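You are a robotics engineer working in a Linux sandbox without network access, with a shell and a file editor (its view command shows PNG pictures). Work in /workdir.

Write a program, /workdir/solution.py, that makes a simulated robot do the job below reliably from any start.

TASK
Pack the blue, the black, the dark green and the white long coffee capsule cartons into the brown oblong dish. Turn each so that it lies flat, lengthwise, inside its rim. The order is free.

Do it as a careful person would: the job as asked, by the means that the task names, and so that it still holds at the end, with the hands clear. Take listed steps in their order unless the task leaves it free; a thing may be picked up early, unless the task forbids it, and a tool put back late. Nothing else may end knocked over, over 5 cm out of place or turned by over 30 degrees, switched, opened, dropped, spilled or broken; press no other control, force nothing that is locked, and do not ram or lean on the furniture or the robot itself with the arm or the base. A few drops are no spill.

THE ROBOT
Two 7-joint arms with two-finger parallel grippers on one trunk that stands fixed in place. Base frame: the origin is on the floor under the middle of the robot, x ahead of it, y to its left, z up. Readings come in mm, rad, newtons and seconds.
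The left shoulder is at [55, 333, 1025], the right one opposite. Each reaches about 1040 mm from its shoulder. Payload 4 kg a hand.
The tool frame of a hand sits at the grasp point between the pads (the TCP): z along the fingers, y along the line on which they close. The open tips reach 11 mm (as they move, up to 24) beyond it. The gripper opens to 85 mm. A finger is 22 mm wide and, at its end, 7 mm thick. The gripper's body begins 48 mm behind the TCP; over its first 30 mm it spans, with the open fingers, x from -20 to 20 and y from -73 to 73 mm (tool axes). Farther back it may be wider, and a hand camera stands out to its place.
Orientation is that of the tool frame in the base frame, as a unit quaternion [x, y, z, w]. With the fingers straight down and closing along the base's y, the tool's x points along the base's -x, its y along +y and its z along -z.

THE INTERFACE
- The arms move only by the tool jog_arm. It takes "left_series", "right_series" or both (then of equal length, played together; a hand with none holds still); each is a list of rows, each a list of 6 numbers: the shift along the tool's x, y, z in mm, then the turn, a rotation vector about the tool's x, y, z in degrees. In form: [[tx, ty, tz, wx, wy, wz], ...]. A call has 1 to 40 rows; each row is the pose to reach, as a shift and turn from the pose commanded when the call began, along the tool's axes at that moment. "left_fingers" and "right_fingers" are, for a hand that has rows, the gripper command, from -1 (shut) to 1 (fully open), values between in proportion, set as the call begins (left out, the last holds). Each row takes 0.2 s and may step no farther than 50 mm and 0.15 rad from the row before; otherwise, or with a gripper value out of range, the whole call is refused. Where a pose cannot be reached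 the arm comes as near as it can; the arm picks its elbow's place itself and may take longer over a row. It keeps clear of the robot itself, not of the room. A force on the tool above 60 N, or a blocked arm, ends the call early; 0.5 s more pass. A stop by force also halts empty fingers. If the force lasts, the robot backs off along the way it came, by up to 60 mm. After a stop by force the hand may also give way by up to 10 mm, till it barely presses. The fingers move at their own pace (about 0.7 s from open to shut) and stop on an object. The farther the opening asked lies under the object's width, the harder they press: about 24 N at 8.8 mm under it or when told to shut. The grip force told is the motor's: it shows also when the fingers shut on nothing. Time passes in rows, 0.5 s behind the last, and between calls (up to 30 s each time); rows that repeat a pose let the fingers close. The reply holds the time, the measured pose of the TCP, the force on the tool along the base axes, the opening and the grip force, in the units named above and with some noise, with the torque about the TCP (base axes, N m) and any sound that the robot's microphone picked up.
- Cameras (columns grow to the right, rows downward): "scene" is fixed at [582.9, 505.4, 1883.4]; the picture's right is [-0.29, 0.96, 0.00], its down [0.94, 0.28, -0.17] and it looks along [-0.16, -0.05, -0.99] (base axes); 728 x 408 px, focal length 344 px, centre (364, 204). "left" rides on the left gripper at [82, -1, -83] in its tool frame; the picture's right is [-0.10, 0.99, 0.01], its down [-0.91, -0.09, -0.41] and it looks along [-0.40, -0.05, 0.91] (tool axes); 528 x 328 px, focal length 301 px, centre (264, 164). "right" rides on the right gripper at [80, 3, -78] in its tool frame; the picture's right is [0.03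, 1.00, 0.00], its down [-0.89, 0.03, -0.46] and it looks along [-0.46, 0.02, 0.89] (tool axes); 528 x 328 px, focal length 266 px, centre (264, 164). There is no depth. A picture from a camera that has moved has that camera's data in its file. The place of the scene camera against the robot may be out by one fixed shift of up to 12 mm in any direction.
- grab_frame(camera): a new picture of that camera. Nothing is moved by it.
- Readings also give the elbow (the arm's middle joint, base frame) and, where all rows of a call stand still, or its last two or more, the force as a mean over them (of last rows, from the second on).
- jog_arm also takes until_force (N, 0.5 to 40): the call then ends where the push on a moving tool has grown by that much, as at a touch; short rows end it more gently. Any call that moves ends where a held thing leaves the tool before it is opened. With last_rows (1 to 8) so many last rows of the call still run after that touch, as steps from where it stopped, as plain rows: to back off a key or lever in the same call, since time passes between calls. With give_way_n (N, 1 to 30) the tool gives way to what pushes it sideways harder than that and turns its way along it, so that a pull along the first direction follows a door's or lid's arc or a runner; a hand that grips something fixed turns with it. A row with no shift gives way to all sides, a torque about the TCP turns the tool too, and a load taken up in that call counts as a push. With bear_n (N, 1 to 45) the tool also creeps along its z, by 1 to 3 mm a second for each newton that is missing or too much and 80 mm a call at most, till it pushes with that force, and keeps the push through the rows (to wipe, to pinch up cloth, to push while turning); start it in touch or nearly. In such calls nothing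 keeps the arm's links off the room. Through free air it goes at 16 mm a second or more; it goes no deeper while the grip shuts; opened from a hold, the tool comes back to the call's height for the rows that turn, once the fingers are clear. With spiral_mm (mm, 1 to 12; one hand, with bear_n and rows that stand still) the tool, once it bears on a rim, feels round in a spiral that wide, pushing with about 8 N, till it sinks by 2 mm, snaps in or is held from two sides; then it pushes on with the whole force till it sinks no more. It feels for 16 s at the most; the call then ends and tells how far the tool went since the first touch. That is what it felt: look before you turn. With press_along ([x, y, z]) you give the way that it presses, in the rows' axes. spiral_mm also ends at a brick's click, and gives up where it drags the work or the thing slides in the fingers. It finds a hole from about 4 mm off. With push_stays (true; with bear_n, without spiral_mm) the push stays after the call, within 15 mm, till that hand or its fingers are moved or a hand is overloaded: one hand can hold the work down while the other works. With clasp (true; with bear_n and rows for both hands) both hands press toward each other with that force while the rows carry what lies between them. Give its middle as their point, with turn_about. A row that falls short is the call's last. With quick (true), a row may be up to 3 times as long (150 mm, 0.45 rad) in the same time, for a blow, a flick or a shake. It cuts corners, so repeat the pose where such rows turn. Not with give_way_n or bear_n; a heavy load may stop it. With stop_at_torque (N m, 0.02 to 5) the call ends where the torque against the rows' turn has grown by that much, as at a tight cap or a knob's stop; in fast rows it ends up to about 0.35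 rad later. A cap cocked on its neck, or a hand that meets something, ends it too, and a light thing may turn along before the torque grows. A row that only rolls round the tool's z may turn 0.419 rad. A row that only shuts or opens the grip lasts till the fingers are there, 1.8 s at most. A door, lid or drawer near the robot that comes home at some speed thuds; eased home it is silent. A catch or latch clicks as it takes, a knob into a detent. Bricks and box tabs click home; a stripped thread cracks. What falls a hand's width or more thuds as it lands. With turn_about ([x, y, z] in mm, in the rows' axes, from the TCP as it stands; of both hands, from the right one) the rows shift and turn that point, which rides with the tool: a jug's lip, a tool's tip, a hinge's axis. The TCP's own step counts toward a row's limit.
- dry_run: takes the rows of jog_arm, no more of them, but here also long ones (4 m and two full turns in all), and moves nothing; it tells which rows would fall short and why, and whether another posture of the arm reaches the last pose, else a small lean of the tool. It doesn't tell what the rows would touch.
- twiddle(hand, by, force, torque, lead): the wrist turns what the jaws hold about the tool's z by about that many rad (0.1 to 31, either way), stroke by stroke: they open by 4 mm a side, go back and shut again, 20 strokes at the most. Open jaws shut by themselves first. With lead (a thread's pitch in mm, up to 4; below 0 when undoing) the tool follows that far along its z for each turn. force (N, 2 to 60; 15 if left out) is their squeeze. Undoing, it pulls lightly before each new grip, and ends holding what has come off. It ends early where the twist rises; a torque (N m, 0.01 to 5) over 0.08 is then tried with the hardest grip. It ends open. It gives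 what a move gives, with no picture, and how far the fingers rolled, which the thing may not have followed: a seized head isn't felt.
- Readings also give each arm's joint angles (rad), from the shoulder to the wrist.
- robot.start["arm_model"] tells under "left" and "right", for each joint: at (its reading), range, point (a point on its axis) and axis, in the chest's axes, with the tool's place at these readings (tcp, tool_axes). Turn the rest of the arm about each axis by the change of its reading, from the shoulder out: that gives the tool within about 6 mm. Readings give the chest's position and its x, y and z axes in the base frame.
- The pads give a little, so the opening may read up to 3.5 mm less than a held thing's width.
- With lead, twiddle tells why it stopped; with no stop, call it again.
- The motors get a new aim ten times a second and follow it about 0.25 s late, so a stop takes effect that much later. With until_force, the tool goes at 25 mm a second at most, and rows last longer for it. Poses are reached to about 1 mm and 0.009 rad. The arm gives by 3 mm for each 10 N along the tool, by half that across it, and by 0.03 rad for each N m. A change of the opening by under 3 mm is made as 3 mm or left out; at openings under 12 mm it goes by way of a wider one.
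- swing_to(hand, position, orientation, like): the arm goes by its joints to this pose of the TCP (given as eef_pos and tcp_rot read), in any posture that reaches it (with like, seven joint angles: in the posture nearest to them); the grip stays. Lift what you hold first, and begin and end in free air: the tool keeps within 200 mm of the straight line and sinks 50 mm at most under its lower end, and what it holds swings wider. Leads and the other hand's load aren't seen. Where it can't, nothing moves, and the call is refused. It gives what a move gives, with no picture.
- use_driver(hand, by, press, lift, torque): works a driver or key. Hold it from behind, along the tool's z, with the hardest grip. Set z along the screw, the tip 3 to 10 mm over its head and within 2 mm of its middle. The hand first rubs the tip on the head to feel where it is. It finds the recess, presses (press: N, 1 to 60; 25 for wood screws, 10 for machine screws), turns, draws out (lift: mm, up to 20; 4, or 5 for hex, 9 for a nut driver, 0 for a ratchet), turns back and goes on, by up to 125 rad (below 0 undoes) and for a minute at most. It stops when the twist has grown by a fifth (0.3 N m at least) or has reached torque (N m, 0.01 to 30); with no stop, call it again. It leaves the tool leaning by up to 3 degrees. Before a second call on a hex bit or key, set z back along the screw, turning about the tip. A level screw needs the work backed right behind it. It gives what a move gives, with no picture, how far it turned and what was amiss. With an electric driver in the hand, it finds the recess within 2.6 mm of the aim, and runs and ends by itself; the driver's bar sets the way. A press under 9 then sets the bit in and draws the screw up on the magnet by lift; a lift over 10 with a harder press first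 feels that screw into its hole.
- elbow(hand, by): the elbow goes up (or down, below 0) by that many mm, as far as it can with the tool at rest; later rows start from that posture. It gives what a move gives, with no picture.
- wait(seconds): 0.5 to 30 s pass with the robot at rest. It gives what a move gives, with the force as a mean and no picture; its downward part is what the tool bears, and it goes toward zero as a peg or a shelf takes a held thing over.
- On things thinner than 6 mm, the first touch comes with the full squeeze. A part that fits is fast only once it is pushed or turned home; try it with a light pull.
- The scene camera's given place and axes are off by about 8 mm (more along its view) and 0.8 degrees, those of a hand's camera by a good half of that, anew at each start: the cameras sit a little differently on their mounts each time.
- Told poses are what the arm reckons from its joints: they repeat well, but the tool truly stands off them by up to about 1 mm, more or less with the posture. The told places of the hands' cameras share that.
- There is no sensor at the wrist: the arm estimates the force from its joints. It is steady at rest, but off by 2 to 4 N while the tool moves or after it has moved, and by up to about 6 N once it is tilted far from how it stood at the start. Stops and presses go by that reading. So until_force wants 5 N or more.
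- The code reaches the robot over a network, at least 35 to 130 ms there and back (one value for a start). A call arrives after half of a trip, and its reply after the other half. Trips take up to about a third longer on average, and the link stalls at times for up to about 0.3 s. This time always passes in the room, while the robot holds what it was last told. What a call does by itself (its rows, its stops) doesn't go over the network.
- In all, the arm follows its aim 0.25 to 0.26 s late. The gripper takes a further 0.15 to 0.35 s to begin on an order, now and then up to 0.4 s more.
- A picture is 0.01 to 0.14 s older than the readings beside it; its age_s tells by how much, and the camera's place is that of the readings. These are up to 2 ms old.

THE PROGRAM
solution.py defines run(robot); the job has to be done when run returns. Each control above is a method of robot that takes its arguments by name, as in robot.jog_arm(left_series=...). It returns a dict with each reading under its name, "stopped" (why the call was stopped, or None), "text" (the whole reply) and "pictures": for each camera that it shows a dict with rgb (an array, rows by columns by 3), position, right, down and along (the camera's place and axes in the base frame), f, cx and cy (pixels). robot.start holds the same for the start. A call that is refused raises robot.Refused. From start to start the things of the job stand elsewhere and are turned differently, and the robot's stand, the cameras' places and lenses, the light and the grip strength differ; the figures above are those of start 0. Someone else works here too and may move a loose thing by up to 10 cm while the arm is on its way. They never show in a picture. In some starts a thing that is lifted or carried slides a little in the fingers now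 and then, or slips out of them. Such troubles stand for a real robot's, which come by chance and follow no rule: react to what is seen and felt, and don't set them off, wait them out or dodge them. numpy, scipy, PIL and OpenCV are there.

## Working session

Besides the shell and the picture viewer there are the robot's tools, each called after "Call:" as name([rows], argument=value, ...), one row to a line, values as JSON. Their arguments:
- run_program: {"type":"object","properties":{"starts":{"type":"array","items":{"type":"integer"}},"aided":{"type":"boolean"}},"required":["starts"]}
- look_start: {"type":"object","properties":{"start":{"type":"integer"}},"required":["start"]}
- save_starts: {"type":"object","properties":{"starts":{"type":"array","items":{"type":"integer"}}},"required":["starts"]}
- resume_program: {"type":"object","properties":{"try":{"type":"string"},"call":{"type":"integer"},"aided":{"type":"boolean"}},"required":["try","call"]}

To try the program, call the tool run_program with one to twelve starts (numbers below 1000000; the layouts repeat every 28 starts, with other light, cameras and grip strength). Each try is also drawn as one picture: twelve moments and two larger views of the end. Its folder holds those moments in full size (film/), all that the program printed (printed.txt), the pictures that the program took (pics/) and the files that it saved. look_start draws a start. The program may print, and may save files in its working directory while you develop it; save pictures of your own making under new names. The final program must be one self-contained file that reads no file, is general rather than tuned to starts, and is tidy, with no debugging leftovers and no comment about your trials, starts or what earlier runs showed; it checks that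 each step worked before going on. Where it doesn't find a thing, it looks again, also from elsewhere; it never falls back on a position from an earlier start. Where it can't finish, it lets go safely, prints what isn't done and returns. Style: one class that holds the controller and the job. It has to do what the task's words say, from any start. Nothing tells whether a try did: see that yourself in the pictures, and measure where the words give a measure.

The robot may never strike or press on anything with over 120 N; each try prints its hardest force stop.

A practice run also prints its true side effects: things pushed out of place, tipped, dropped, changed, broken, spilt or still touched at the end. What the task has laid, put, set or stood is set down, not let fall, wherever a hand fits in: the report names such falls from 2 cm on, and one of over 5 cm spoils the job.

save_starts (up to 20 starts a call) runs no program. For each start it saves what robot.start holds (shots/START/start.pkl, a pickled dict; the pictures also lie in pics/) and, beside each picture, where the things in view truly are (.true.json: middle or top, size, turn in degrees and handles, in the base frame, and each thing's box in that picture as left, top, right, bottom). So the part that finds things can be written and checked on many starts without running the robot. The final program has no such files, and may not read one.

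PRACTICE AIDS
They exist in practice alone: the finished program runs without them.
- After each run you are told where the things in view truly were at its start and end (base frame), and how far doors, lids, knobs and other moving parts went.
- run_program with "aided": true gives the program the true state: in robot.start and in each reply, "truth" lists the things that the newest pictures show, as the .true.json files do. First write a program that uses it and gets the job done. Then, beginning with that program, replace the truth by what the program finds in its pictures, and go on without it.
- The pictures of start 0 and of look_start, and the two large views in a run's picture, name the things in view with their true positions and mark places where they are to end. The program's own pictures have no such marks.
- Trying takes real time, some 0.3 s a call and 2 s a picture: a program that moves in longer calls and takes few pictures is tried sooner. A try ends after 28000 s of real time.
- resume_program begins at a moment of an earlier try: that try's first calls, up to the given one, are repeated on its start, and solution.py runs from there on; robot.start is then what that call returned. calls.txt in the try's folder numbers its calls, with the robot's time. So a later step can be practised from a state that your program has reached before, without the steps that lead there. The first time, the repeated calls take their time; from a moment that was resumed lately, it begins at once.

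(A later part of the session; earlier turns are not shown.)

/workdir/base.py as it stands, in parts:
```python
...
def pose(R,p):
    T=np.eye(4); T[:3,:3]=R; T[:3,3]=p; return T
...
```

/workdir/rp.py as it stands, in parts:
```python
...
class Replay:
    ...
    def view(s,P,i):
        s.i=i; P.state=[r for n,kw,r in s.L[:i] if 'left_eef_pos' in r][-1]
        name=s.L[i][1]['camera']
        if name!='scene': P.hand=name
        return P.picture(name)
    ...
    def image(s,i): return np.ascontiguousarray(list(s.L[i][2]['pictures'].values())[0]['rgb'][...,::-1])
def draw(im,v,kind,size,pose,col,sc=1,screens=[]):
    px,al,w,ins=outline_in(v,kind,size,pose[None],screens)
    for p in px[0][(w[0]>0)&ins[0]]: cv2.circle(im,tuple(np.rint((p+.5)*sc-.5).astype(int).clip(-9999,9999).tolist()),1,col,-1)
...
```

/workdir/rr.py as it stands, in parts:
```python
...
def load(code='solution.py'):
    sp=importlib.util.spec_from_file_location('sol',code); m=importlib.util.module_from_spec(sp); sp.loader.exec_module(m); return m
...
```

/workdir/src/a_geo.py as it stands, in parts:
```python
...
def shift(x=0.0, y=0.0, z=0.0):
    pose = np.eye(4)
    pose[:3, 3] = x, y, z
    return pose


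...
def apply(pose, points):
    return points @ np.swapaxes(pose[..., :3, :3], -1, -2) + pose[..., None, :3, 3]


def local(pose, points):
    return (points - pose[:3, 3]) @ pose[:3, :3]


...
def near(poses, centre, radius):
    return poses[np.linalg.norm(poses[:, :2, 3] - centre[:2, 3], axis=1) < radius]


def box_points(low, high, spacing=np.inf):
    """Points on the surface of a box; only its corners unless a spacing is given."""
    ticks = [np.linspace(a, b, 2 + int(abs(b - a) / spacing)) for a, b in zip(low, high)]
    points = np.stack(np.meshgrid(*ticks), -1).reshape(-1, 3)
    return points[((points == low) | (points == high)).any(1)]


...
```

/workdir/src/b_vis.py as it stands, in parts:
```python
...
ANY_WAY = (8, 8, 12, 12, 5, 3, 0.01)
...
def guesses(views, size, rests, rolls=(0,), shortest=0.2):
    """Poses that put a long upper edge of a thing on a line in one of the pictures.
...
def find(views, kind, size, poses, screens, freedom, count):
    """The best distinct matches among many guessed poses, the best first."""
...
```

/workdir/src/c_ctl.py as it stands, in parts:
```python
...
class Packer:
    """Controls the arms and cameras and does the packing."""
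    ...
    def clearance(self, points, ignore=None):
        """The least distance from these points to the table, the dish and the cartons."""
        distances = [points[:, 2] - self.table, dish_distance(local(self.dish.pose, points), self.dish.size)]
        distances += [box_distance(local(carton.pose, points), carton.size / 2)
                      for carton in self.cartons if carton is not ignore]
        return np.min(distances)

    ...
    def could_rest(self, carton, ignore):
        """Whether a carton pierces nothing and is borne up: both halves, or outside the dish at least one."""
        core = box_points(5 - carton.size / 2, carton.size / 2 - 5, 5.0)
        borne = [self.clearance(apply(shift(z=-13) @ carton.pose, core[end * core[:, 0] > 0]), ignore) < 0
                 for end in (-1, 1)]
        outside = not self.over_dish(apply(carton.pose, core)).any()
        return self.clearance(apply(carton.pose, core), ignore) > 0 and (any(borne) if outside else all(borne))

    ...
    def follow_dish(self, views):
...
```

View /workdir/runs/013_start144/film.png

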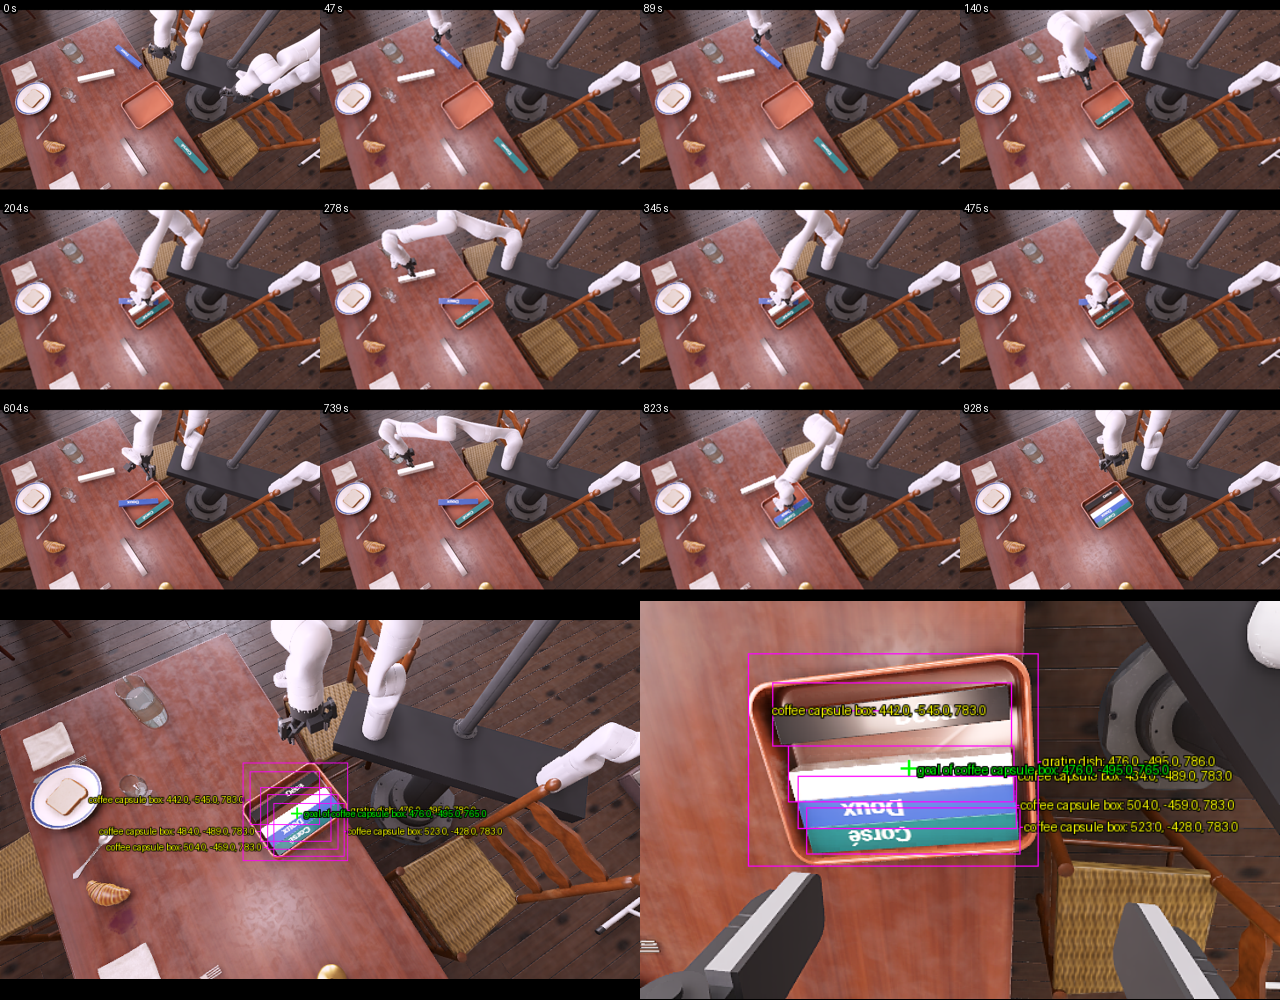

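```bash
cd /workdir && cat > t16.py <<'EOF'
from rp import *
def setup(p,i):
    R=Replay('runs/'+p); S=pickle.load(open('runs/'+p+'/states.pkl','rb')); P=Packer(R)
    k=max(k for k in S if k<i); P.__dict__.update(pickle.loads(S[k])); after=pickle.loads(S[i]); P.mounts=after['mounts']; P.table=after['table']; P.sizes=after['sizes']
    idx=[j for j in R.pics if k<j<=i]; return R,P,idx,[R.view(P,j) for j in idx]
def err(R,i,pose):
    tr=[np.array(x['centre']) for j in (i,i-2) for x in R.L[j][2].get('truth',[]) if 'coffee' in x['name']]
    return min((local(pose,x) for x in tr),key=np.linalg.norm) if tr else np.zeros(3)+999
if __name__=='__main__':
  ims=[]
  for a in sys.argv[1:]:
    p,i=a.split(':'); i=int(i); R,P,idx,views=setup(p,i); P.follow_dish(views)
    missed=P.cartons[-1]; others=P.cartons[:-1]; size=P.sizes['carton']
    rests = P.table + np.array(list(product((3, 17, 31, 44, 57, 72, 90), repeat=2)))
    poses = near(guesses(views, size, rests, rolls=(-20, 0, 20), shortest=0.4), missed.pose, 200)
    print(a,len(poses),[x for x in R.L[i][2]['truth'] if 'coffee' in x['name'] and x['centre'][2]>P.table+30])
    f=find(views,'carton',size,poses,[P.dish]+others,ANY_WAY,20)
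    for c in f[:7]:
        core = box_points(5 - c.size / 2, c.size / 2 - 5, 5.0)
        print('%.2f'%c.score,c.colour,err(R,i,c.pose),np.degrees(np.arcsin(c.pose[2,:2])),P.could_rest(c,missed),P.clearance(apply(c.pose,core),missed),[P.clearance(apply(shift(z=-13) @ c.pose, core[end * core[:, 0] > 0]), missed) for end in (-1,1)])
    for j,v in zip(idx,views):
        im=R.image(j); draw(im,v,'carton',size,f[0].pose,(0,255,0)); ims.append(im)
  cv2.imwrite('v/a.png',np.vstack([np.hstack(ims[k:k+2]) for k in range(0,len(ims),2)]))
EOF
python3 t16.py 013_start144:76 013_start153:106 013_start153:117; grep -h -A3 "DROP" runs/013_*/debug.txt | grep -v SETB | cut -c1-200
```

```text
013_start144:76 589829 [{'name': 'coffee capsule box', 'centre': [479.0, -556.0, 812.0], 'size': [36.0, 260.0, 36.0], 'yaw': -162.0, 'tilt': 20, 'foot_top_z': [765.0, 860.0]}]
0.94 dark green [-0.6  0.5 -0.9] [-0.2  2.1] False -8.734022891427458 [np.float64(-14.767259351947018), np.float64(-15.07484846979446)]
0.94 blue [ -1.3  -0.9 -15.7] [ 20.7 -14. ] False 7.470477336501585 [np.float64(-5.219462649291472), np.float64(19.138538728630504)]
0.86 blue [-0.8 -0.2 -4.7] [ 14.1 -13.2] False 7.107003725982434 [np.float64(-1.627822553252031), np.float64(0.9370305758567699)]
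0.86 dark green [ -1.6   0.  -12.1] [6.9 0.5] False -17.212947466069213 [np.float64(-16.825291960313848), np.float64(-17.13468561684728)]
0.85 dark green [  3.3   1.3 -16.3] [-8.3 -2. ] False -17.164466747881647 [np.float64(-17.899496538506323), np.float64(-15.218855426983794)]
0.82 dark green [-2.7  0.7  1.2] [-8.8  1.9] False -16.843581222754718 [np.float64(-16.641763700718002), np.float64(-26.64877519085644)]
0.79 dark green [ 2.6 11.6  1.6] [  5.6 -30.7] False -17.740681451860667 [np.float64(-18.319742415762335), np.float64(-15.193847359651896)]
013_start153:106 494937 [{'name': 'coffee capsule box', 'centre': [548.0, -431.0, 839.0], 'size': [36.0, 260.0, 36.0], 'yaw': 2.0, 'tilt': 0, 'foot_top_z': [821.0, 857.0]}]
0.95 dark green [-0.2 -1.6  2.6] [0.4 0.3] False 4.901699082092705 [np.float64(-2.9203765420078156), np.float64(3.028790372945707)]
0.95 dark green [-0.6 -2.1  4. ] [-0.9  0.5] False 2.859341976811393 [np.float64(-2.85630808824142), np.float64(1.7988806824719177)]
0.95 dark green [-0.7 -1.4  1.9] [-0.1  0.4] False 5.927235176814065 [np.float64(-2.905463090357401), np.float64(2.979238118073141)]
0.94 dark green [-0.9 -1.1  1.1] [-0.2  0.5] False 6.756890828449109 [np.float64(-2.7429603351987453), np.float64(3.116519294240277)]
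0.94 dark green [-1.  -1.6  2.4] [-0.6  0.6] False 4.875544027639571 [np.float64(-2.933246973644998), np.float64(2.439439470665093)]
0.94 dark green [-2.  -1.3  1.5] [-1.9  0.5] False 3.045438280549621 [np.float64(-2.743390502500219), np.float64(1.8111439335558828)]
0.93 dark green [ 1.3 -0.8 -0.2] [2.9 1.3] False 5.900626076096501 [np.float64(-2.8767499120573916), np.float64(6.008208490161163)]
013_start153:117 622423 [{'name': 'coffee capsule box', 'centre': [548.0, -431.0, 839.0], 'size': [36.0, 260.0, 36.0], 'yaw': 2.0, 'tilt': 0, 'foot_top_z': [821.0, 857.0]}]
0.98 dark green [0.2 2.1 3.2] [ 0.1 -0.4] False 4.627459279395566 [np.float64(2.0329002152054443), np.float64(-2.7907053767339107)]
0.98 dark green [-0.   1.8  2.7] [-0.4 -0.6] False 4.8357507735020135 [np.float64(2.497370223653178), np.float64(-2.898970350902758)]
0.98 dark green [0.8 2.1 3.2] [ 1.  -0.5] False 3.0890565005330273 [np.float64(1.4512269470950798), np.float64(-2.8955213000211018)]
0.98 dark green [-0.4 -2.5  4. ] [-0.7  0.4] False 2.706951012046025 [np.float64(-2.9899168767474578), np.float64(1.3260960498517704)]
0.79 dark green [ 1.6  8.  18.9] [  6.8 -23.3] False -7.629564532924334 [np.float64(-16.985686110536815), np.float64(-3.7652418458679993)]
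0.75 dark green [ 0.2 -7.8 18.6] [-3.8 24.4] False -4.068136698729065 [np.float64(-3.358342739607238), np.float64(-15.084861850175798)]
0.72 blue [ 0.2 -0.2  1.4] [-2.4  0.4] False -11.310571695022075 [np.float64(-16.476669600844502), np.float64(-17.848680535939522)]
  46.7 #23 DROP 1 [-85 -55 46]
  62.1 #30   strayed whi~[490 597 781] y-87 s0.00 e[9 -6 33] -> whi[485 590 814] y-96 t15 s0.92 e[2 -1 1] | whi[485 590 814] y84 t15 s0.91 e[-2 1 0] | whi[488 589 814] y85 t17 s0.71 e[-2 3 1]
  62.1 #30 look left dish bro[472 497 784] y-133 s0.87 e[3 -1 1] | blu[770 477 775] y94 s0.91 e[-2 4 1] | whi[485 590 814] y-96 t15 s0.92 e[2 -1 1] | dar[729 200 775] y156 s0.76 e[4 2 1] | bla[374 896
--
  65.6 #23 DROP 1 [-2 -42 -21]
  74.2 #29   strayed blu~[471 -560 788] y-127 s0.00 e[2 21 -0] -> blu[488 -573 788] y-120 s0.99 e[2 -0 -0] | blu[488 -573 788] y60 s0.99 e[-2 0 -0]
  74.2 #29 look right dish bro[512 -574 792] y-106 s0.88 e[-1 -1 -0] | dar[659 -322 782] y-42 s0.97 e[2 -2 -0] | blu[488 -573 788] y-120 s0.99 e[2 -0 -0] | whi[514 -199 782] y43 s0.76 e[-5 -4 -0] | bl
--
 191.0 #95 DROP 3 [-76 19 43]
 203.4 #101   strayed dar[633 -465 781] y-44 s0.94 e[2 0 1]P -> bla[556 -432 831] y179 s0.91 e[-2 0 -0]
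 203.4 #101   strayed bla~[557 -433 781] y-2 s0.00 e[1 1 50] -> bla[556 -432 831] y179 s0.91 e[-2 0 -0]
--
 166.0 #70 DROP 2 [15 -87 -46]
 177.5 #76   strayed blu~[438 -579 781] y98 s0.00 e[17 -44 31] -> 
 177.5 #76 look right dish bro[476 -497 784] y-35 s0.83 e[-1 2 2] | dar[511 -445 781] y-35 s0.94 e[-0 -0 2]P | bla[816 -462 775] y-124 s0.87 e[3 -1 2] | whi[387 -926 775] y-56 s0.76 e[-0 -2 2]
--
  49.0 #23 DROP 1 [14 40 35]
  58.6 #29   strayed dar~[509 395 789] y78 s0.00 e[7 15 2] -> dar[496 404 789] y-111 s0.97 e[-1 -1 2] | dar[496 404 789] y-111 s0.97 e[-1 -1 2] | dar[496 404 789] y69 s0.97 e[1 1 2]
  58.6 #29 look left dish bro[495 431 792] y-137 s0.93 e[1 -2 2] | dar[496 404 789] y69 s0.97 e[1 1 2] | whi[180 589 783] y133 s0.90 e[2 1 2] | blu[799 104 783] y32 s0.97 e[2 1 2] | bla[230 720 783] y
--
 137.1 #70 DROP 3 [66 -54 43]
 146.3 #76   strayed whi~[382 463 789] y-87 s0.00 e[-1 1 49] -> whi[383 463 837] y-87 s0.87 e[-1 -0 1]
 146.3 #76 look left dish bro[467 479 793] y-130 s0.75 e[-0 -3 -0] | blu[503 450 789] y-129 s0.98 e[-1 -1 -0]P | dar[531 426 789] y-129 s0.90 e[0 -1 -0]P | whi[383 463 837] y-87 s0.87 e[-1 -0 1] | bla
--
  87.2 #45 DROP 2 [-64 -64 -30]
  97.2 #51   strayed whi~[436 -522 776] y-72 s0.00 e[-1 1 48] -> whi[436 -521 826] y107 s0.95 e[1 -1 -2] | whi[436 -521 826] y107 s0.95 e[1 -1 -2] | whi[436 -521 826] y-73 s0.95 e[-1 1 -2]
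  97.2 #51 look right dish bro[526 -515 779] y-42 s0.72 e[-2 3 -1] | dar[566 -470 776] y-42 s0.97 e[-1 2 -1]P | blu[817 -416 770] y42 s0.91 e[-1 -0 -1] | whi[436 -521 826] y107 s0.95 e[1 -1 -2] | bla[
--
  48.8 #23 DROP 1 [42 -81 16]
  59.1 #29   strayed dar~[474 615 777] y-31 s0.00 e[-3 34 27] -> dar[489 645 806] y140 t12 s0.97 e[1 -1 -2] | dar[489 645 807] y140 t13 s0.97 e[1 -1 -3] | dar[489 645 807] y140 t13 s0.97 e[1 -1 -3]
  59.1 #29 look left dish bro[503 699 781] y-47 s0.78 e[-3 -0 -0] | dar[489 645 806] y140 t12 s0.97 e[1 -1 -2] | blu[746 417 771] y-45 s0.89 e[-3 -2 -0] | bla[831 654 771] y-146 s0.81 e[2 -2 -0] | whi
--
  53.7 #24 DROP 1 [8 -97 -1]
  64.1 #30   strayed bla~[434 614 778] y42 s0.00 -> bla[475 565 778] y-140 s0.93P | bla[475 565 778] y40 s0.93P | bla[475 565 778] y-140 s0.93P
  64.1 #30 look left dish bro[505 548 781] y-138 s0.93 | dar[669 249 772] y159 s0.93 | bla[475 565 778] y-140 s0.93P | whi[837 145 772] y32 s0.77 | blu[481 922 772] y-167 s0.77
--
 198.7 #100 DROP 4 [50 95 -37]
 208.4 #106   strayed blu[511 -407 787] y-42 s0.91 e[-2 0 3]P -> 
 208.4 #106   strayed bla[463 -461 787] y-42 s0.89 e[-1 -0 3]P -> 
--
  48.8 #23 DROP 1 [53 -46 30]
  59.6 #29   strayed bla~[626 638 789] y-107 s0.00 e[3 1 51] -> bla[627 635 838] y-107 s0.86 e[0 -0 2] | bla[627 635 838] y73 s0.86 e[-1 0 2] | bla[627 636 840] y-107 s0.85 e[2 -1 -0]
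  59.6 #29 look left dish bro[696 641 793] y-138 s0.78 e[0 -0 2] | blu[602 911 783] y-22 s0.91 e[0 0 2] | whi[1024 502 783] y-134 s0.82 e[3 -1 2] | bla[627 635 838] y-107 s0.86 e[0 -0 2] | dar[859 367
--
 177.4 #81 DROP 3 [-47 -84 32]
 189.4 #87   strayed dar~[568 786 787] y-23 s0.00 e[3 39 32] -> dar[587 821 818] y151 t14 s0.97 e[1 0 1] | dar[587 820 818] y-29 t14 s0.97 e[-2 -0 1] | dar[590 824 821] y-29 t29 s0.77 e[-2 -5 -0]
 189.4 #87 look left dish bro[664 795 791] y-55 s0.85 e[-3 -2 2] | blu[704 820 787] y-55 s0.90 e[-2 -0 2]P | whi[732 843 787] y-55 s0.88 e[-1 -0 2]P | dar[587 821 818] y151 t14 s0.97 e[1 0 1] | bla[93
```

View /workdir/v/a.png

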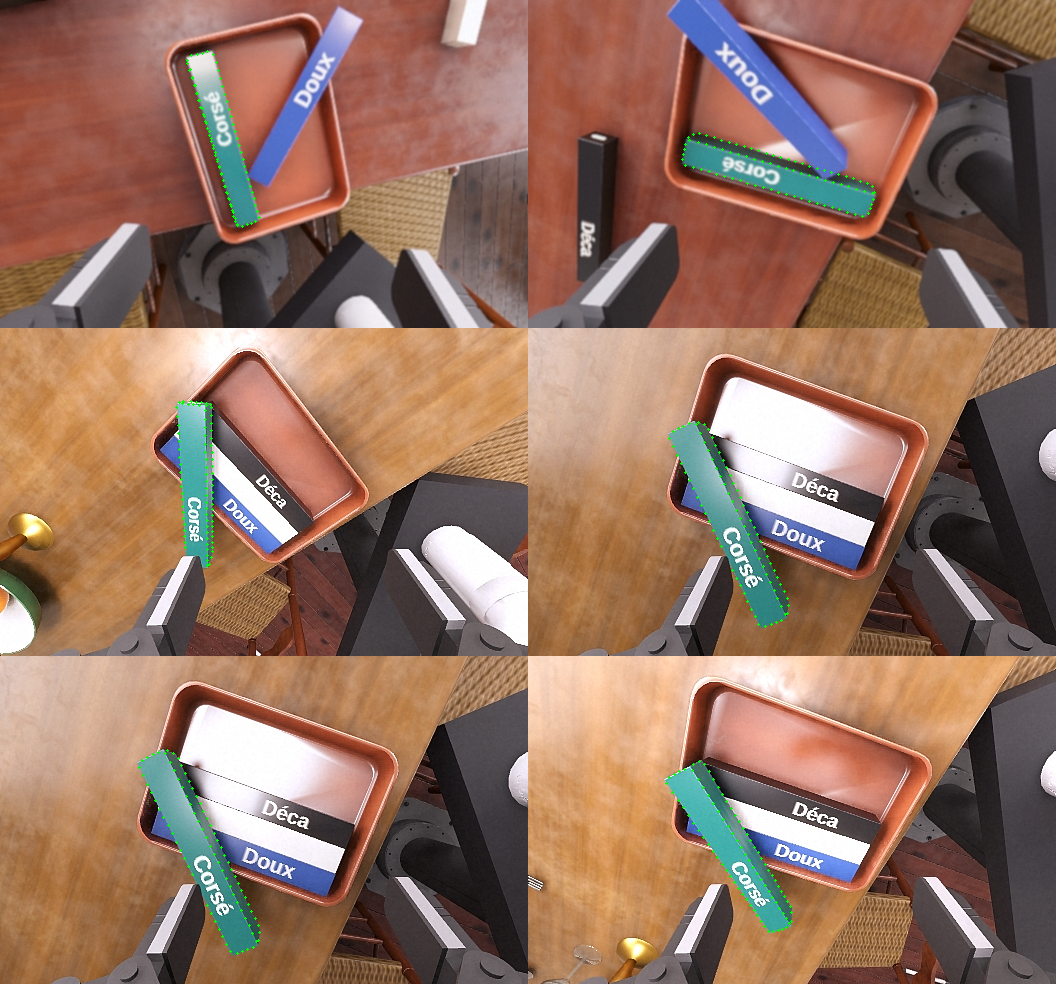

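```bash
cd /workdir && ls && cat build.sh && wc -l src/* && cat src/a_geo.py src/b_vis.py
```

```text
base.py
build.sh
dbg.sh
mock.out
mock.py
mont.py
pics
rp.py
rr.py
runs
s20.pkl
sh.py
shots
solution.py
src
src_aided
start0
t.py
t1.py
t10.py
t11.py
t12.py
t13.py
t14.py
t15.py
t16.py
t2.py
t3.py
t4.py
t5.py
t6.py
t7.py
t8.py
t9.py
tv.py
v
#!/bin/sh
cd /workdir
if [ "$1" = final ]; then cat src/a_geo.py src/b_vis.py src/c_ctl.py src/d_job.py src/e_end.py > solution.py
else cat src/a_geo.py src/b_vis.py src/c_ctl.py src/d_job.py src/y_log.py $1 > solution.py; fi
python3 -c "import solution"
  178 src/a_geo.py
  317 src/b_vis.py
  449 src/c_ctl.py
  393 src/d_job.py
    4 src/e_end.py
   51 src/x_aided.py
   25 src/x_drag.py
   14 src/x_drop.py
   17 src/x_grip.py
   60 src/y_log.py
 1508 total
"""Pack four long coffee capsule cartons into an oblong dish, flat and lengthwise.

Things are found by matching their outlines to edges in the pictures: roughly by the scene
camera, then exactly by a hand camera from several sides. The cartons are laid in one by one
and slid together in between, so that the fingers always have room to let go.

Lengths are in mm, angles in degrees, poses are 4 x 4 matrices in the base frame.
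A thing's frame sits at its middle, with x along its length and z up.
"""
from contextlib import suppress
from itertools import cycle, product
from types import SimpleNamespace

import cv2
import numpy as np
from scipy.optimize import least_squares
from scipy.spatial.transform import Rotation

# Nominal measures: first guesses, refined from the pictures.
TABLE_HEIGHT = 760.0
SIZES = {"carton": (260.0, 36.0, 36.0), "dish": (300.0, 220.0, 55.0)}
WALL = 6.0              # thickness of the dish's wall and floor
CORNER = 26.0           # outer radius of the dish's corners
COLOURS = ("blue", "black", "dark green", "white")
HANDS = ("left", "right")
FINGER = 13.5           # thickness of a finger with its bracket
OPEN = 85.0             # full opening of a gripper
GRIP = 15.5             # newtons that hold a carton without denting it
GAP = 24.0              # room left beside a carton for a finger that lets go
PUSH_GAP = 40.0         # room that shut fingers need to get beside a carton
APPROACH = 55.0         # the fingers come down beside a carton from this far
HOVER = 68.0            # a carton this far over its place clears the rim
CARRY = 155.0           # height over the table at which a carton is carried
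CRUISE = 205.0          # height over the table that clears glasses, candlesticks and jugs
OVER_CHAIRS = 1100.0    # height of the TCP that clears the chairs' backs
DRAG = 60.0             # how far a carton that can't be gripped well is drawn over the table
MOST_STEPS = 70
MOST_SETBACKS = 20
DOWN = np.diag([1.0, -1.0, -1.0, 1.0])


# ---------------------------------------------------------------- geometry

def shift(x=0.0, y=0.0, z=0.0):
    pose = np.eye(4)
    pose[:3, 3] = x, y, z
    return pose


def turn(axis, angle):
    i, j = {"x": (1, 2), "y": (2, 0), "z": (0, 1)}[axis]
    cos, sin = np.cos(np.radians(angle)), np.sin(np.radians(angle))
    pose = np.eye(4)
    pose[[i, i, j, j], [i, j, i, j]] = cos, -sin, sin, cos
    return pose


def motion(steps):
    """Poses from rows of a shift and a rotation vector."""
    steps = np.asarray(steps, float)
    poses = np.tile(np.eye(4), steps.shape[:-1] + (1, 1))
    poses[..., :3, :3] = Rotation.from_rotvec(steps[..., 3:], degrees=True).as_matrix()
    poses[..., :3, 3] = steps[..., :3]
    return poses


def step_between(start, end):
    """The shift and rotation vector that lead from one pose to another, in the first one's axes."""
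    step = np.linalg.inv(start) @ end
    return np.r_[step[:3, 3], Rotation.from_matrix(step[:3, :3]).as_rotvec(degrees=True)]


def apply(pose, points):
    return points @ np.swapaxes(pose[..., :3, :3], -1, -2) + pose[..., None, :3, 3]


def local(pose, points):
    return (points - pose[:3, 3]) @ pose[:3, :3]


def heading(vector):
    return np.degrees(np.arctan2(vector[1], vector[0]))


def wrap(angle, period=360.0):
    return (angle + period / 2) % period - period / 2


def apart(one, other):
    return np.linalg.norm(one[:3, 3] - other[:3, 3])


def facing(pose, direction):
    """A thing's pose, turned end for end if its y axis points against a direction."""
    return pose if pose[:3, 1] @ direction >= 0 else pose @ turn("z", 180)


def laid(pose, height):
    """A pose made level, at a height."""
    return shift(*pose[:2, 3], height) @ turn("z", heading(pose[:3, 0]))


def near(poses, centre, radius):
    return poses[np.linalg.norm(poses[:, :2, 3] - centre[:2, 3], axis=1) < radius]


def box_points(low, high, spacing=np.inf):
    """Points on the surface of a box; only its corners unless a spacing is given."""
    ticks = [np.linspace(a, b, 2 + int(abs(b - a) / spacing)) for a, b in zip(low, high)]
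    points = np.stack(np.meshgrid(*ticks), -1).reshape(-1, 3)
    return points[((points == low) | (points == high)).any(1)]


def body_points(thing, margin=0.0, spacing=np.inf):
    """Points on the surface of a thing's box, grown by a margin."""
    return apply(thing.pose, box_points(-thing.size / 2 - margin, thing.size / 2 + margin, spacing))


def box_distance(points, half):
    """Signed distance from a box (or rectangle) about the origin."""
    beyond = np.abs(points) - half
    return np.linalg.norm(np.maximum(beyond, 0), axis=-1) + np.minimum(beyond.max(-1), 0)


def dish_distance(points, size):
    """Signed distance from the wall and floor of a dish about the origin."""
    outside = box_distance(points[:, :2], size[:2] / 2 - CORNER) - CORNER
    wall = box_distance(np.c_[outside + WALL / 2, points[:, 2]], [WALL / 2, size[2] / 2])
    return np.minimum(wall, np.maximum(outside, points[:, 2] + size[2] / 2 - WALL))


def tip_length(opening):
    """How far the finger tips, which swing on parallel links, reach beyond the TCP."""
    return np.sqrt(57.0 ** 2 - (opening / 2 - 5) ** 2) - 32.5


def hand_boxes(opening):
    """The hand as boxes in the tool frame: first the eight of the fingers, then the rest."""
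    gap, tip = opening / 2, tip_length(opening)
    finger = [(11, gap, gap + 7, tip - 38, tip),
              (8, gap + 7, gap + FINGER, tip - 42, tip - 8),
              (16, gap - 2, gap + 16, tip - 60, tip - 38),
              (12, gap + 10, gap + 36, tip - 70, tip - 43)]
    boxes = [((-x, side * inner, back), (x, side * outer, front))
             for side in (-1, 1) for x, inner, outer, back, front in finger]
    return boxes + [((-20, -73, -90), (20, 73, -48)), ((-38, -38, -150), (38, 38, -76)),
                    ((38, -30, -120), (105, 30, -70))]


def hand_points(opening):
    return np.vstack([box_points(low, high, 5.0 if k < 8 else 9.0)
                      for k, (low, high) in enumerate(hand_boxes(opening))])


def hand_corners(opening):
    return np.vstack([box_points(low, high) for low, high in hand_boxes(opening)])


def tool_pose(position, lean, yaw):
    """A tool that points down, turned to a yaw and then leaned by a level rotation vector."""
    return motion([*position, *lean, 0.0]) @ turn("z", yaw) @ DOWN


def lean_and_yaw(pose):
    axis = np.cross([0, 0, -1.0], pose[:3, 2])[:2]
    angle = np.degrees(np.arccos(np.clip(-pose[2, 2], -1, 1)))
    lean = axis * angle / (np.linalg.norm(axis) + 1e-9)
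    return lean, heading((motion([0, 0, 0, *-lean, 0]) @ pose)[:3, 0])


def read_pose(readings, hand):
    pose = shift(*readings[f"{hand}_eef_pos"])
    pose[:3, :3] = Rotation.from_quat(readings[f"{hand}_tcp_rot"]).as_matrix()
    return pose


def cheapest(plans):
    return min(filter(None, plans), key=lambda plan: plan.cost, default=None)


# ---------------------------------------------------------------- vision

DIRECTIONS = 18         # edge directions that are told apart

# How freely a fit may change a thing: along its axes, about them, and its size as a share.
ON_LEVEL = (8, 5, 0, 0, 0, 3, 0.015)
ANY_LEVEL = (8, 8, 15, 0, 0, 3, 0.01)
ANY_WAY = (8, 8, 12, 12, 5, 3, 0.01)
SLIGHTLY = (3, 3, 3, 3, 1, 1.5, 0)


def project(view, points):
    seen = local(view.camera, points)
    return seen[..., :2] * view.focal / np.maximum(seen[..., 2:], 1.0) + view.centre


def on_level(view, pixels, height):
    """Where the rays through these pixels meet a level plane."""
    rays = (pixels - view.centre) / view.focal @ view.camera[:3, :2].T + view.camera[:3, 2]
    eye = view.camera[:3, 3]
    return eye + rays * (height - eye[2]) / np.minimum(rays[..., 2:], -1e-3)


def lookup(view, pixels):
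    """Row and column indices of the nearest pixels, and whether the view is free there."""
    index = np.rint(pixels).astype(int)
    inside = np.clip(index, 2, np.subtract(view.covered.shape[::-1], 3))
    row, column = inside[..., 1], inside[..., 0]
    return row, column, (inside == index).all(-1) & (view.covered[row, column] == 0)


def cover(view, points):
    """Mark what a convex body hides in a view."""
    points = points[local(view.camera, points)[:, 2] > 10]
    if len(points):
        hull = cv2.convexHull(np.rint(project(view, points)).astype(np.int32))
        cv2.fillConvexPoly(view.covered, hull, 1)
        cv2.polylines(view.covered, [hull], True, 1, 3 if view.name == "scene" else 9)


def edge_maps(lab, spread):
    """For each direction, how surely (0 to 1) an edge runs that way near each pixel."""
    smooth = cv2.GaussianBlur(lab, (0, 0), 0.8)
    gx, gy = (cv2.Scharr(smooth, -1, *order) / 32 for order in ((1, 0), (0, 1)))
    cos = cv2.GaussianBlur((gy * gy - gx * gx).sum(2), (0, 0), 0.8)
    sin = cv2.GaussianBlur(-2 * (gx * gy).sum(2), (0, 0), 0.8)
    power = np.hypot(cos, sin)
    sure = power / (power + max(2.0, 8 * np.median(power)))
    sure *= power > 0.3 * cv2.dilate(power, np.ones((3, 3)))
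    angle = np.degrees(np.arctan2(sin, cos)) / 2
    maps = []
    for k in range(DIRECTIONS):
        fitting = sure * np.exp(-(wrap(angle - k * 180 / DIRECTIONS, 180) / 16) ** 4)
        nearby = cv2.dilate(fitting, np.ones((spread, spread)))
        maps.append(np.maximum(fitting, 0.8 * nearby))
    return np.array(maps)


def direction_of(vectors):
    return np.rint(np.arctan2(vectors[..., 1], vectors[..., 0]) * DIRECTIONS / np.pi).astype(int) % DIRECTIONS


def line_segments(lab):
    detector = cv2.createLineSegmentDetector()
    found = [np.zeros((0, 2, 2))]
    for channel in (2.55 * lab[..., 0], 128 + 1.5 * lab[..., 1], 128 + 1.5 * lab[..., 2]):
        lines = detector.detect(np.clip(channel, 0, 255).astype(np.uint8))[0]
        if lines is not None:
            found.append(lines.reshape(-1, 2, 2))
    return np.concatenate(found)


def make_outline(kind):
    """Points on the edges of a thing, in half sizes, with each one's direction and side.

    A carton shows its twelve edges; the dish shows its rim and the border of its floor."""
    spans = {"dish": ((0.8, 20), (0.74, 15)), "carton": ((0.96, 24), (0.6, 4), (0.5, 2))}[kind]
    rows = np.array([(*np.insert([float(first), second], axis, place), axis, (first > 0) + 2 * (axis > 0))
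                     for axis, (span, count) in enumerate(spans)
                     for first, second, place in product((-1, 1), (-1, 1), np.linspace(-span, span, count))])
    unit, upper = rows[:, :3], rows[:, 2] == 1
    if kind == "dish":
        inset = np.where(upper[:, None], (WALL / 2, WALL / 2, 0.5), (WALL + 4, WALL + 4, WALL + 2))
        unit = unit * (1 - 2 * inset / SIZES[kind])
    return SimpleNamespace(unit=unit, upper=upper, along=np.eye(3)[rows[:, 3].astype(int)],
                           sides=np.eye(4)[rows[:, 4].astype(int)])


OUTLINES = {kind: make_outline(kind) for kind in SIZES}


def behind_box(points, eye, half):
    """Which points a box about the origin hides from the eye."""
    ray = eye - points + 1e-9
    one, other = (-half - points) / ray, (half - points) / ray
    enter, leave = np.minimum(one, other).max(-1), np.maximum(one, other).min(-1)
    return (enter < leave) & (leave > 0) & (enter < 1)


def behind_dish(points, eye, half):
    """Which points the wall of a dish about the origin hides from the eye."""
    ray = eye - points
    at_rim = points + ray * (half[2] - points[..., 2:]) / ray[..., 2:]
    through_mouth = (np.abs(at_rim[..., :2]) < half[:2] - WALL - 1).all(-1)
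    within = (np.abs(points[..., :2]) < half[:2]).all(-1)
    return behind_box(points, eye, half) & ~(within & through_mouth)


def outline_in(view, kind, size, poses, screens):
    """Pixels, directions and weights of an outline at several poses, and which points are in sight.

    The screens are other things that may hide it."""
    outline = OUTLINES[kind]
    eye = view.camera[:3, 3]
    points = apply(poses, outline.unit * size / 2)
    pixels = project(view, points)
    along = project(view, apply(poses, outline.unit * size / 2 + outline.along)) - pixels
    viewpoint = apply(np.linalg.inv(poses), eye[None])
    if kind == "carton":
        faces = ((viewpoint * outline.unit > size / 2) & (outline.along == 0)).sum(-1)
        long_enough = np.linalg.norm(along, axis=-1) * (outline.along @ size) > 6
        weight = np.array([0.0, 1.0, 0.35])[faces] * long_enough
    else:
        weight = np.where(outline.upper, 1.0, 0.4 * ~behind_dish(outline.unit * size / 2, viewpoint, size / 2))
    in_sight = lookup(view, pixels)[2]
    for screen in screens:
        hides, margin = (behind_dish, 0.0) if screen.kind == "dish" else (behind_box, 2.0)
        in_sight &= ~hides(local(screen.pose, points), local(screen.pose, eye), screen.size / 2 - margin)
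    return pixels, along, weight, in_sight


def support(views, kind, size, poses, screens):
    """For each pose, how well (0 to 1) edges bear out the outline and its weakest side, and the share in sight."""
    outline = OUTLINES[kind]
    borne, seen, unseen, share = 0.0, 1e-3, 1e-3, 0.0
    for view in views:
        pixels, along, weight, in_sight = outline_in(view, kind, size, poses, screens)
        row, column, _ = lookup(view, pixels)
        borne = borne + (view.edges[direction_of(along), row, column] * weight * in_sight) @ outline.sides
        seen = seen + (weight * in_sight) @ outline.sides
        unseen = unseen + (0.25 * weight * ~in_sight) @ outline.sides
        share = np.maximum(share, in_sight[:, outline.upper].mean(1))
    by_side = (borne + 0.4 * unseen) / (seen + unseen)
    score = np.exp(np.log(by_side + 0.03) @ [0.32, 0.32, 0.18, 0.18])
    return score, np.where(seen > 1.5 * unseen, borne / seen, 1.0).min(1), share


def edge_points(view, kind, size, pose, screens, reach):
    """Points of an outline, each with the nearest clear edge within so many pixels across it.

    A carton's edge is a step in colour; the dish's rim is a light line."""
    pixels, along, weight, in_sight = (a[0] for a in outline_in(view, kind, size, pose[None], screens))
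    scale = np.linalg.norm(along, axis=1, keepdims=True) + 1e-9
    along = along / scale
    normal = along[:, ::-1] * [1, -1]
    reach *= max(1.0, 300 / apart(view.camera, pose))
    offsets = np.arange(-reach - 1.0, reach + 1.1, 0.5)

    def profiles(aside):
        grid = ((pixels + aside * normal)[:, None, None] + normal[:, None, None] * offsets[:, None, None]
                + along[:, None, None] * np.arange(-2.0, 3.0)[:, None])
        strips = cv2.remap(view.lab, grid.reshape(len(grid), -1, 2).astype(np.float32), None,
                           cv2.INTER_CUBIC, borderMode=cv2.BORDER_REPLICATE)
        return strips.reshape(*grid.shape[:3], 3).mean(2)

    if kind == "dish":
        one, other = (profiles(0) - profiles(side * np.maximum(2.0, 5 * scale)) for side in (-1, 1))
        contrast = np.sqrt(np.maximum((one * other).sum(-1), 0)) * ((one + other)[..., 0] > 0)
        weight = weight * OUTLINES[kind].upper
    else:
        contrast = np.linalg.norm(profiles(0.5) - profiles(-0.5), axis=-1)
    before, here, after, offsets = contrast[:, :-2], contrast[:, 1:-1], contrast[:, 2:], offsets[1:-1]
    merit = here * (here >= before) * (here > after) * np.exp(-(offsets / reach) ** 2)
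    best = np.arange(len(merit)), merit.argmax(1)
    fraction = (after - before)[best] / np.maximum(4 * (2 * here - before - after)[best], 1e-6)
    found = pixels + normal * (offsets[best[1]] + fraction)[:, None]
    weight = weight * in_sight * (merit[best] > 1.0) * here[best] ** 2 / (here[best] ** 2 + 16)
    used = weight > 0.05
    return SimpleNamespace(view=view, unit=OUTLINES[kind].unit[used], pixels=found[used],
                           normal=normal[used], weight=weight[used], reach=reach)


def misfit(edges, size, pose):
    """Distances in pixels from an outline to the edges found for it."""
    pixels = project(edges.view, apply(pose, edges.unit * size / 2))
    return ((pixels - edges.pixels) * edges.normal).sum(-1)


def snap(views, kind, size, pose, screens, freedom):
    """Pull a size and a pose onto the edges."""
    def varied(changes):
        changes = changes * (*freedom, freedom[-1])
        return size * (1 + changes[:, None, 6:] @ np.eye(3)[:2]), pose @ motion(changes[:, :6])

    change = np.zeros(8)
    for reach in (3.0, 2.0) if views[0].name == "scene" else (6.0, 4.0, 2.5):
        sizes, poses = varied(change[None])
        found = [edge_points(view, kind, sizes[0, 0], poses[0], screens, reach) for view in views]
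        for _ in range(3):
            stiffness, pull = 4 * np.eye(8), 4 * change
            for edges in found:
                errors = misfit(edges, *varied(change + np.vstack([np.zeros(8), 0.01 * np.eye(8)])))
                slopes = (errors[1:] - errors[0]) / 0.01
                weighted = slopes * edges.weight / (1 + (2 * errors[0] / edges.reach) ** 2)
                stiffness, pull = stiffness + weighted @ slopes.T, pull + weighted @ errors[0]
            change = change - np.linalg.solve(stiffness, pull)
    sizes, poses = varied(change[None])
    return sizes[0, 0], poses[0]


def guesses(views, size, rests, rolls=(0,), shortest=0.2):
    """Poses that put a long upper edge of a thing on a line in one of the pictures.

    Each rest is a pair of heights for the thing's underside, one at each end of the line."""
    length, width, height = size
    ends = np.concatenate([on_level(view, view.lines[:, None], np.add(rests, height)[..., None]).reshape(-1, 2, 3)
                           for view in views])
    span = np.linalg.norm(ends[:, 1] - ends[:, 0], axis=1, keepdims=True)
    slides = np.arange(-length / 2, length / 2, 4.0)
    fits = (span > shortest * length) & (span < 1.2 * length)
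    line, slide = np.nonzero(fits & (abs(slides) < abs(length - span) / 2 + 10))
    along = (ends[line, 1] - ends[line, 0]) / span[line]
    across = np.cross([0, 0, 1.0], along) / np.linalg.norm(along[:, :2], axis=1, keepdims=True)
    middle = ends[line].mean(1) + slides[slide, None] * along
    edges = np.tile(np.eye(4), (len(line), 1, 1))
    edges[:, :3] = np.stack([along, across, np.cross(along, across), middle], -1)
    return np.concatenate([edges @ (turn("x", roll) @ shift(0, side * width / 2, -height / 2))
                           for roll, side in product(rolls, (-1, 1))])


def lid_colour(views, size, pose):
    """The name of a carton's colour; None where it is out of sight or brown, like the table and the dish."""
    unit = np.array(list(product(np.linspace(-0.9, 0.9, 19), (-0.6, 0.0, 0.6), [1.0])))
    colours = []
    for view in views:
        row, column, in_sight = lookup(view, project(view, apply(pose, unit * size / 2)))
        colours.append(view.lab[row, column][in_sight])
    light, red, yellow = np.vstack(colours).T
    if not len(light) or np.percentile((red + yellow) / (light + 25), 80) > 0.43:
        return None
    matt = light <= np.percentile(light, 40)
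    if np.median(yellow[matt]) < -25:
        return "blue"
    if np.median(red[matt]) < -14:
        return "dark green"
    return "white" if np.median(light[matt]) > 58 else "black"


def match(views, kind, size, pose, screens, freedom):
    """The thing that the pictures show near a guessed pose, with a score from 0 to 1."""
    size, pose = snap(views, kind, size, pose, screens, freedom)
    score, weakest_side, in_sight = (a[0] for a in support(views, kind, size, pose[None], screens))
    colour = lid_colour(views, size, pose) if kind == "carton" else "brown"
    return SimpleNamespace(kind=kind, colour=colour, size=size, pose=pose, score=score * (1.0 if colour else 0.6),
                           weakest_side=weakest_side, in_sight=in_sight, exact=len(views) > 1)


def glance(views, size, poses):
    """A quick rating of many poses, by a few points on the four upper edges."""
    unit = np.array([(x, y, 1) for y in (-1, 1) for x in (-0.75, 0, 0.75)]
                    + [(x, y, 1) for x in (-1, 1) for y in (-0.5, 0, 0.5)])
    by_side = 0.1
    for view in views:
        pixels = project(view, apply(poses, unit * size / 2)).reshape(-1, 4, 3, 2)
        row, column, in_sight = lookup(view, pixels)
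        evidence = view.edges[direction_of(pixels[:, :, 2:] - pixels[:, :, :1]), row, column]
        by_side = by_side + np.where(in_sight, evidence, 0.3) @ np.ones(3) / (3 * len(views))
    return by_side.prod(1)


def find(views, kind, size, poses, screens, freedom, count):
    """The best distinct matches among many guessed poses, the best first."""
    if not len(poses):
        return []
    ratings = np.concatenate([glance(views, size, part) for part in np.array_split(poses, 1 + len(poses) // 5000)])
    poses = poses[np.argsort(-ratings)[:3000]]
    scores, _, in_sight = support(views, kind, size, poses, screens)
    scores *= in_sight > 0.45
    matches = []
    while len(matches) < count and len(poses) and scores.max() > 0.25:
        best = poses[scores.argmax()]
        matches.append(match(views, kind, size, best, screens, freedom))
        alike = ((np.abs(local(best, poses[:, :3, 3])) < [size[0] / 2, 10, 15]).all(1)
                 & (np.abs(poses[:, :3, 0] @ best[:3, 0]) > 0.98))
        poses, scores = poses[~alike], scores[~alike]
    return sorted(matches, key=lambda thing: -thing.score)


def adjust(views, sightings, height, leeway):
    """Fit one camera's error on its mount, and a level thing's size and pose, to all sightings of it.

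    The middle of the thing lies at about the given height. The views take on the corrected camera poses."""
    first = sightings[0]
    spread = np.array([4, 4, 5, 0.5, 0.5, 0.5, 30, 30, leeway, 0, 0, 5, 0.015, 0.015, 0])

    def varied(change):
        mount, step, growth = np.split(change * spread, [6, 12])
        for view in views:
            view.camera = view.told @ motion(mount)
        pose = shift(z=height - first.pose[2, 3]) @ first.pose @ motion(step)
        return motion(mount), SIZES[first.kind] * (1 + growth), pose

    def residuals(change):
        _, size, pose = varied(change)
        errors = np.concatenate([misfit(edges, size, pose) for edges in found])
        weights = np.concatenate([edges.weight for edges in found])
        return np.r_[np.sqrt(weights / 2) * errors / (1 + errors ** 2) ** 0.25, change]

    found = [edge_points(view, first.kind, seen.size, facing(seen.pose, first.pose[:3, 1]), [], 2.5)
             for view, seen in zip(views, sightings)]
    change = least_squares(residuals, np.zeros(len(spread))).x
    for reach in (3.0, 2.5):
        found = [edge_points(view, first.kind, *varied(change)[1:], [], reach) for view in views]
        change = least_squares(residuals, change).x
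    return varied(change)
```

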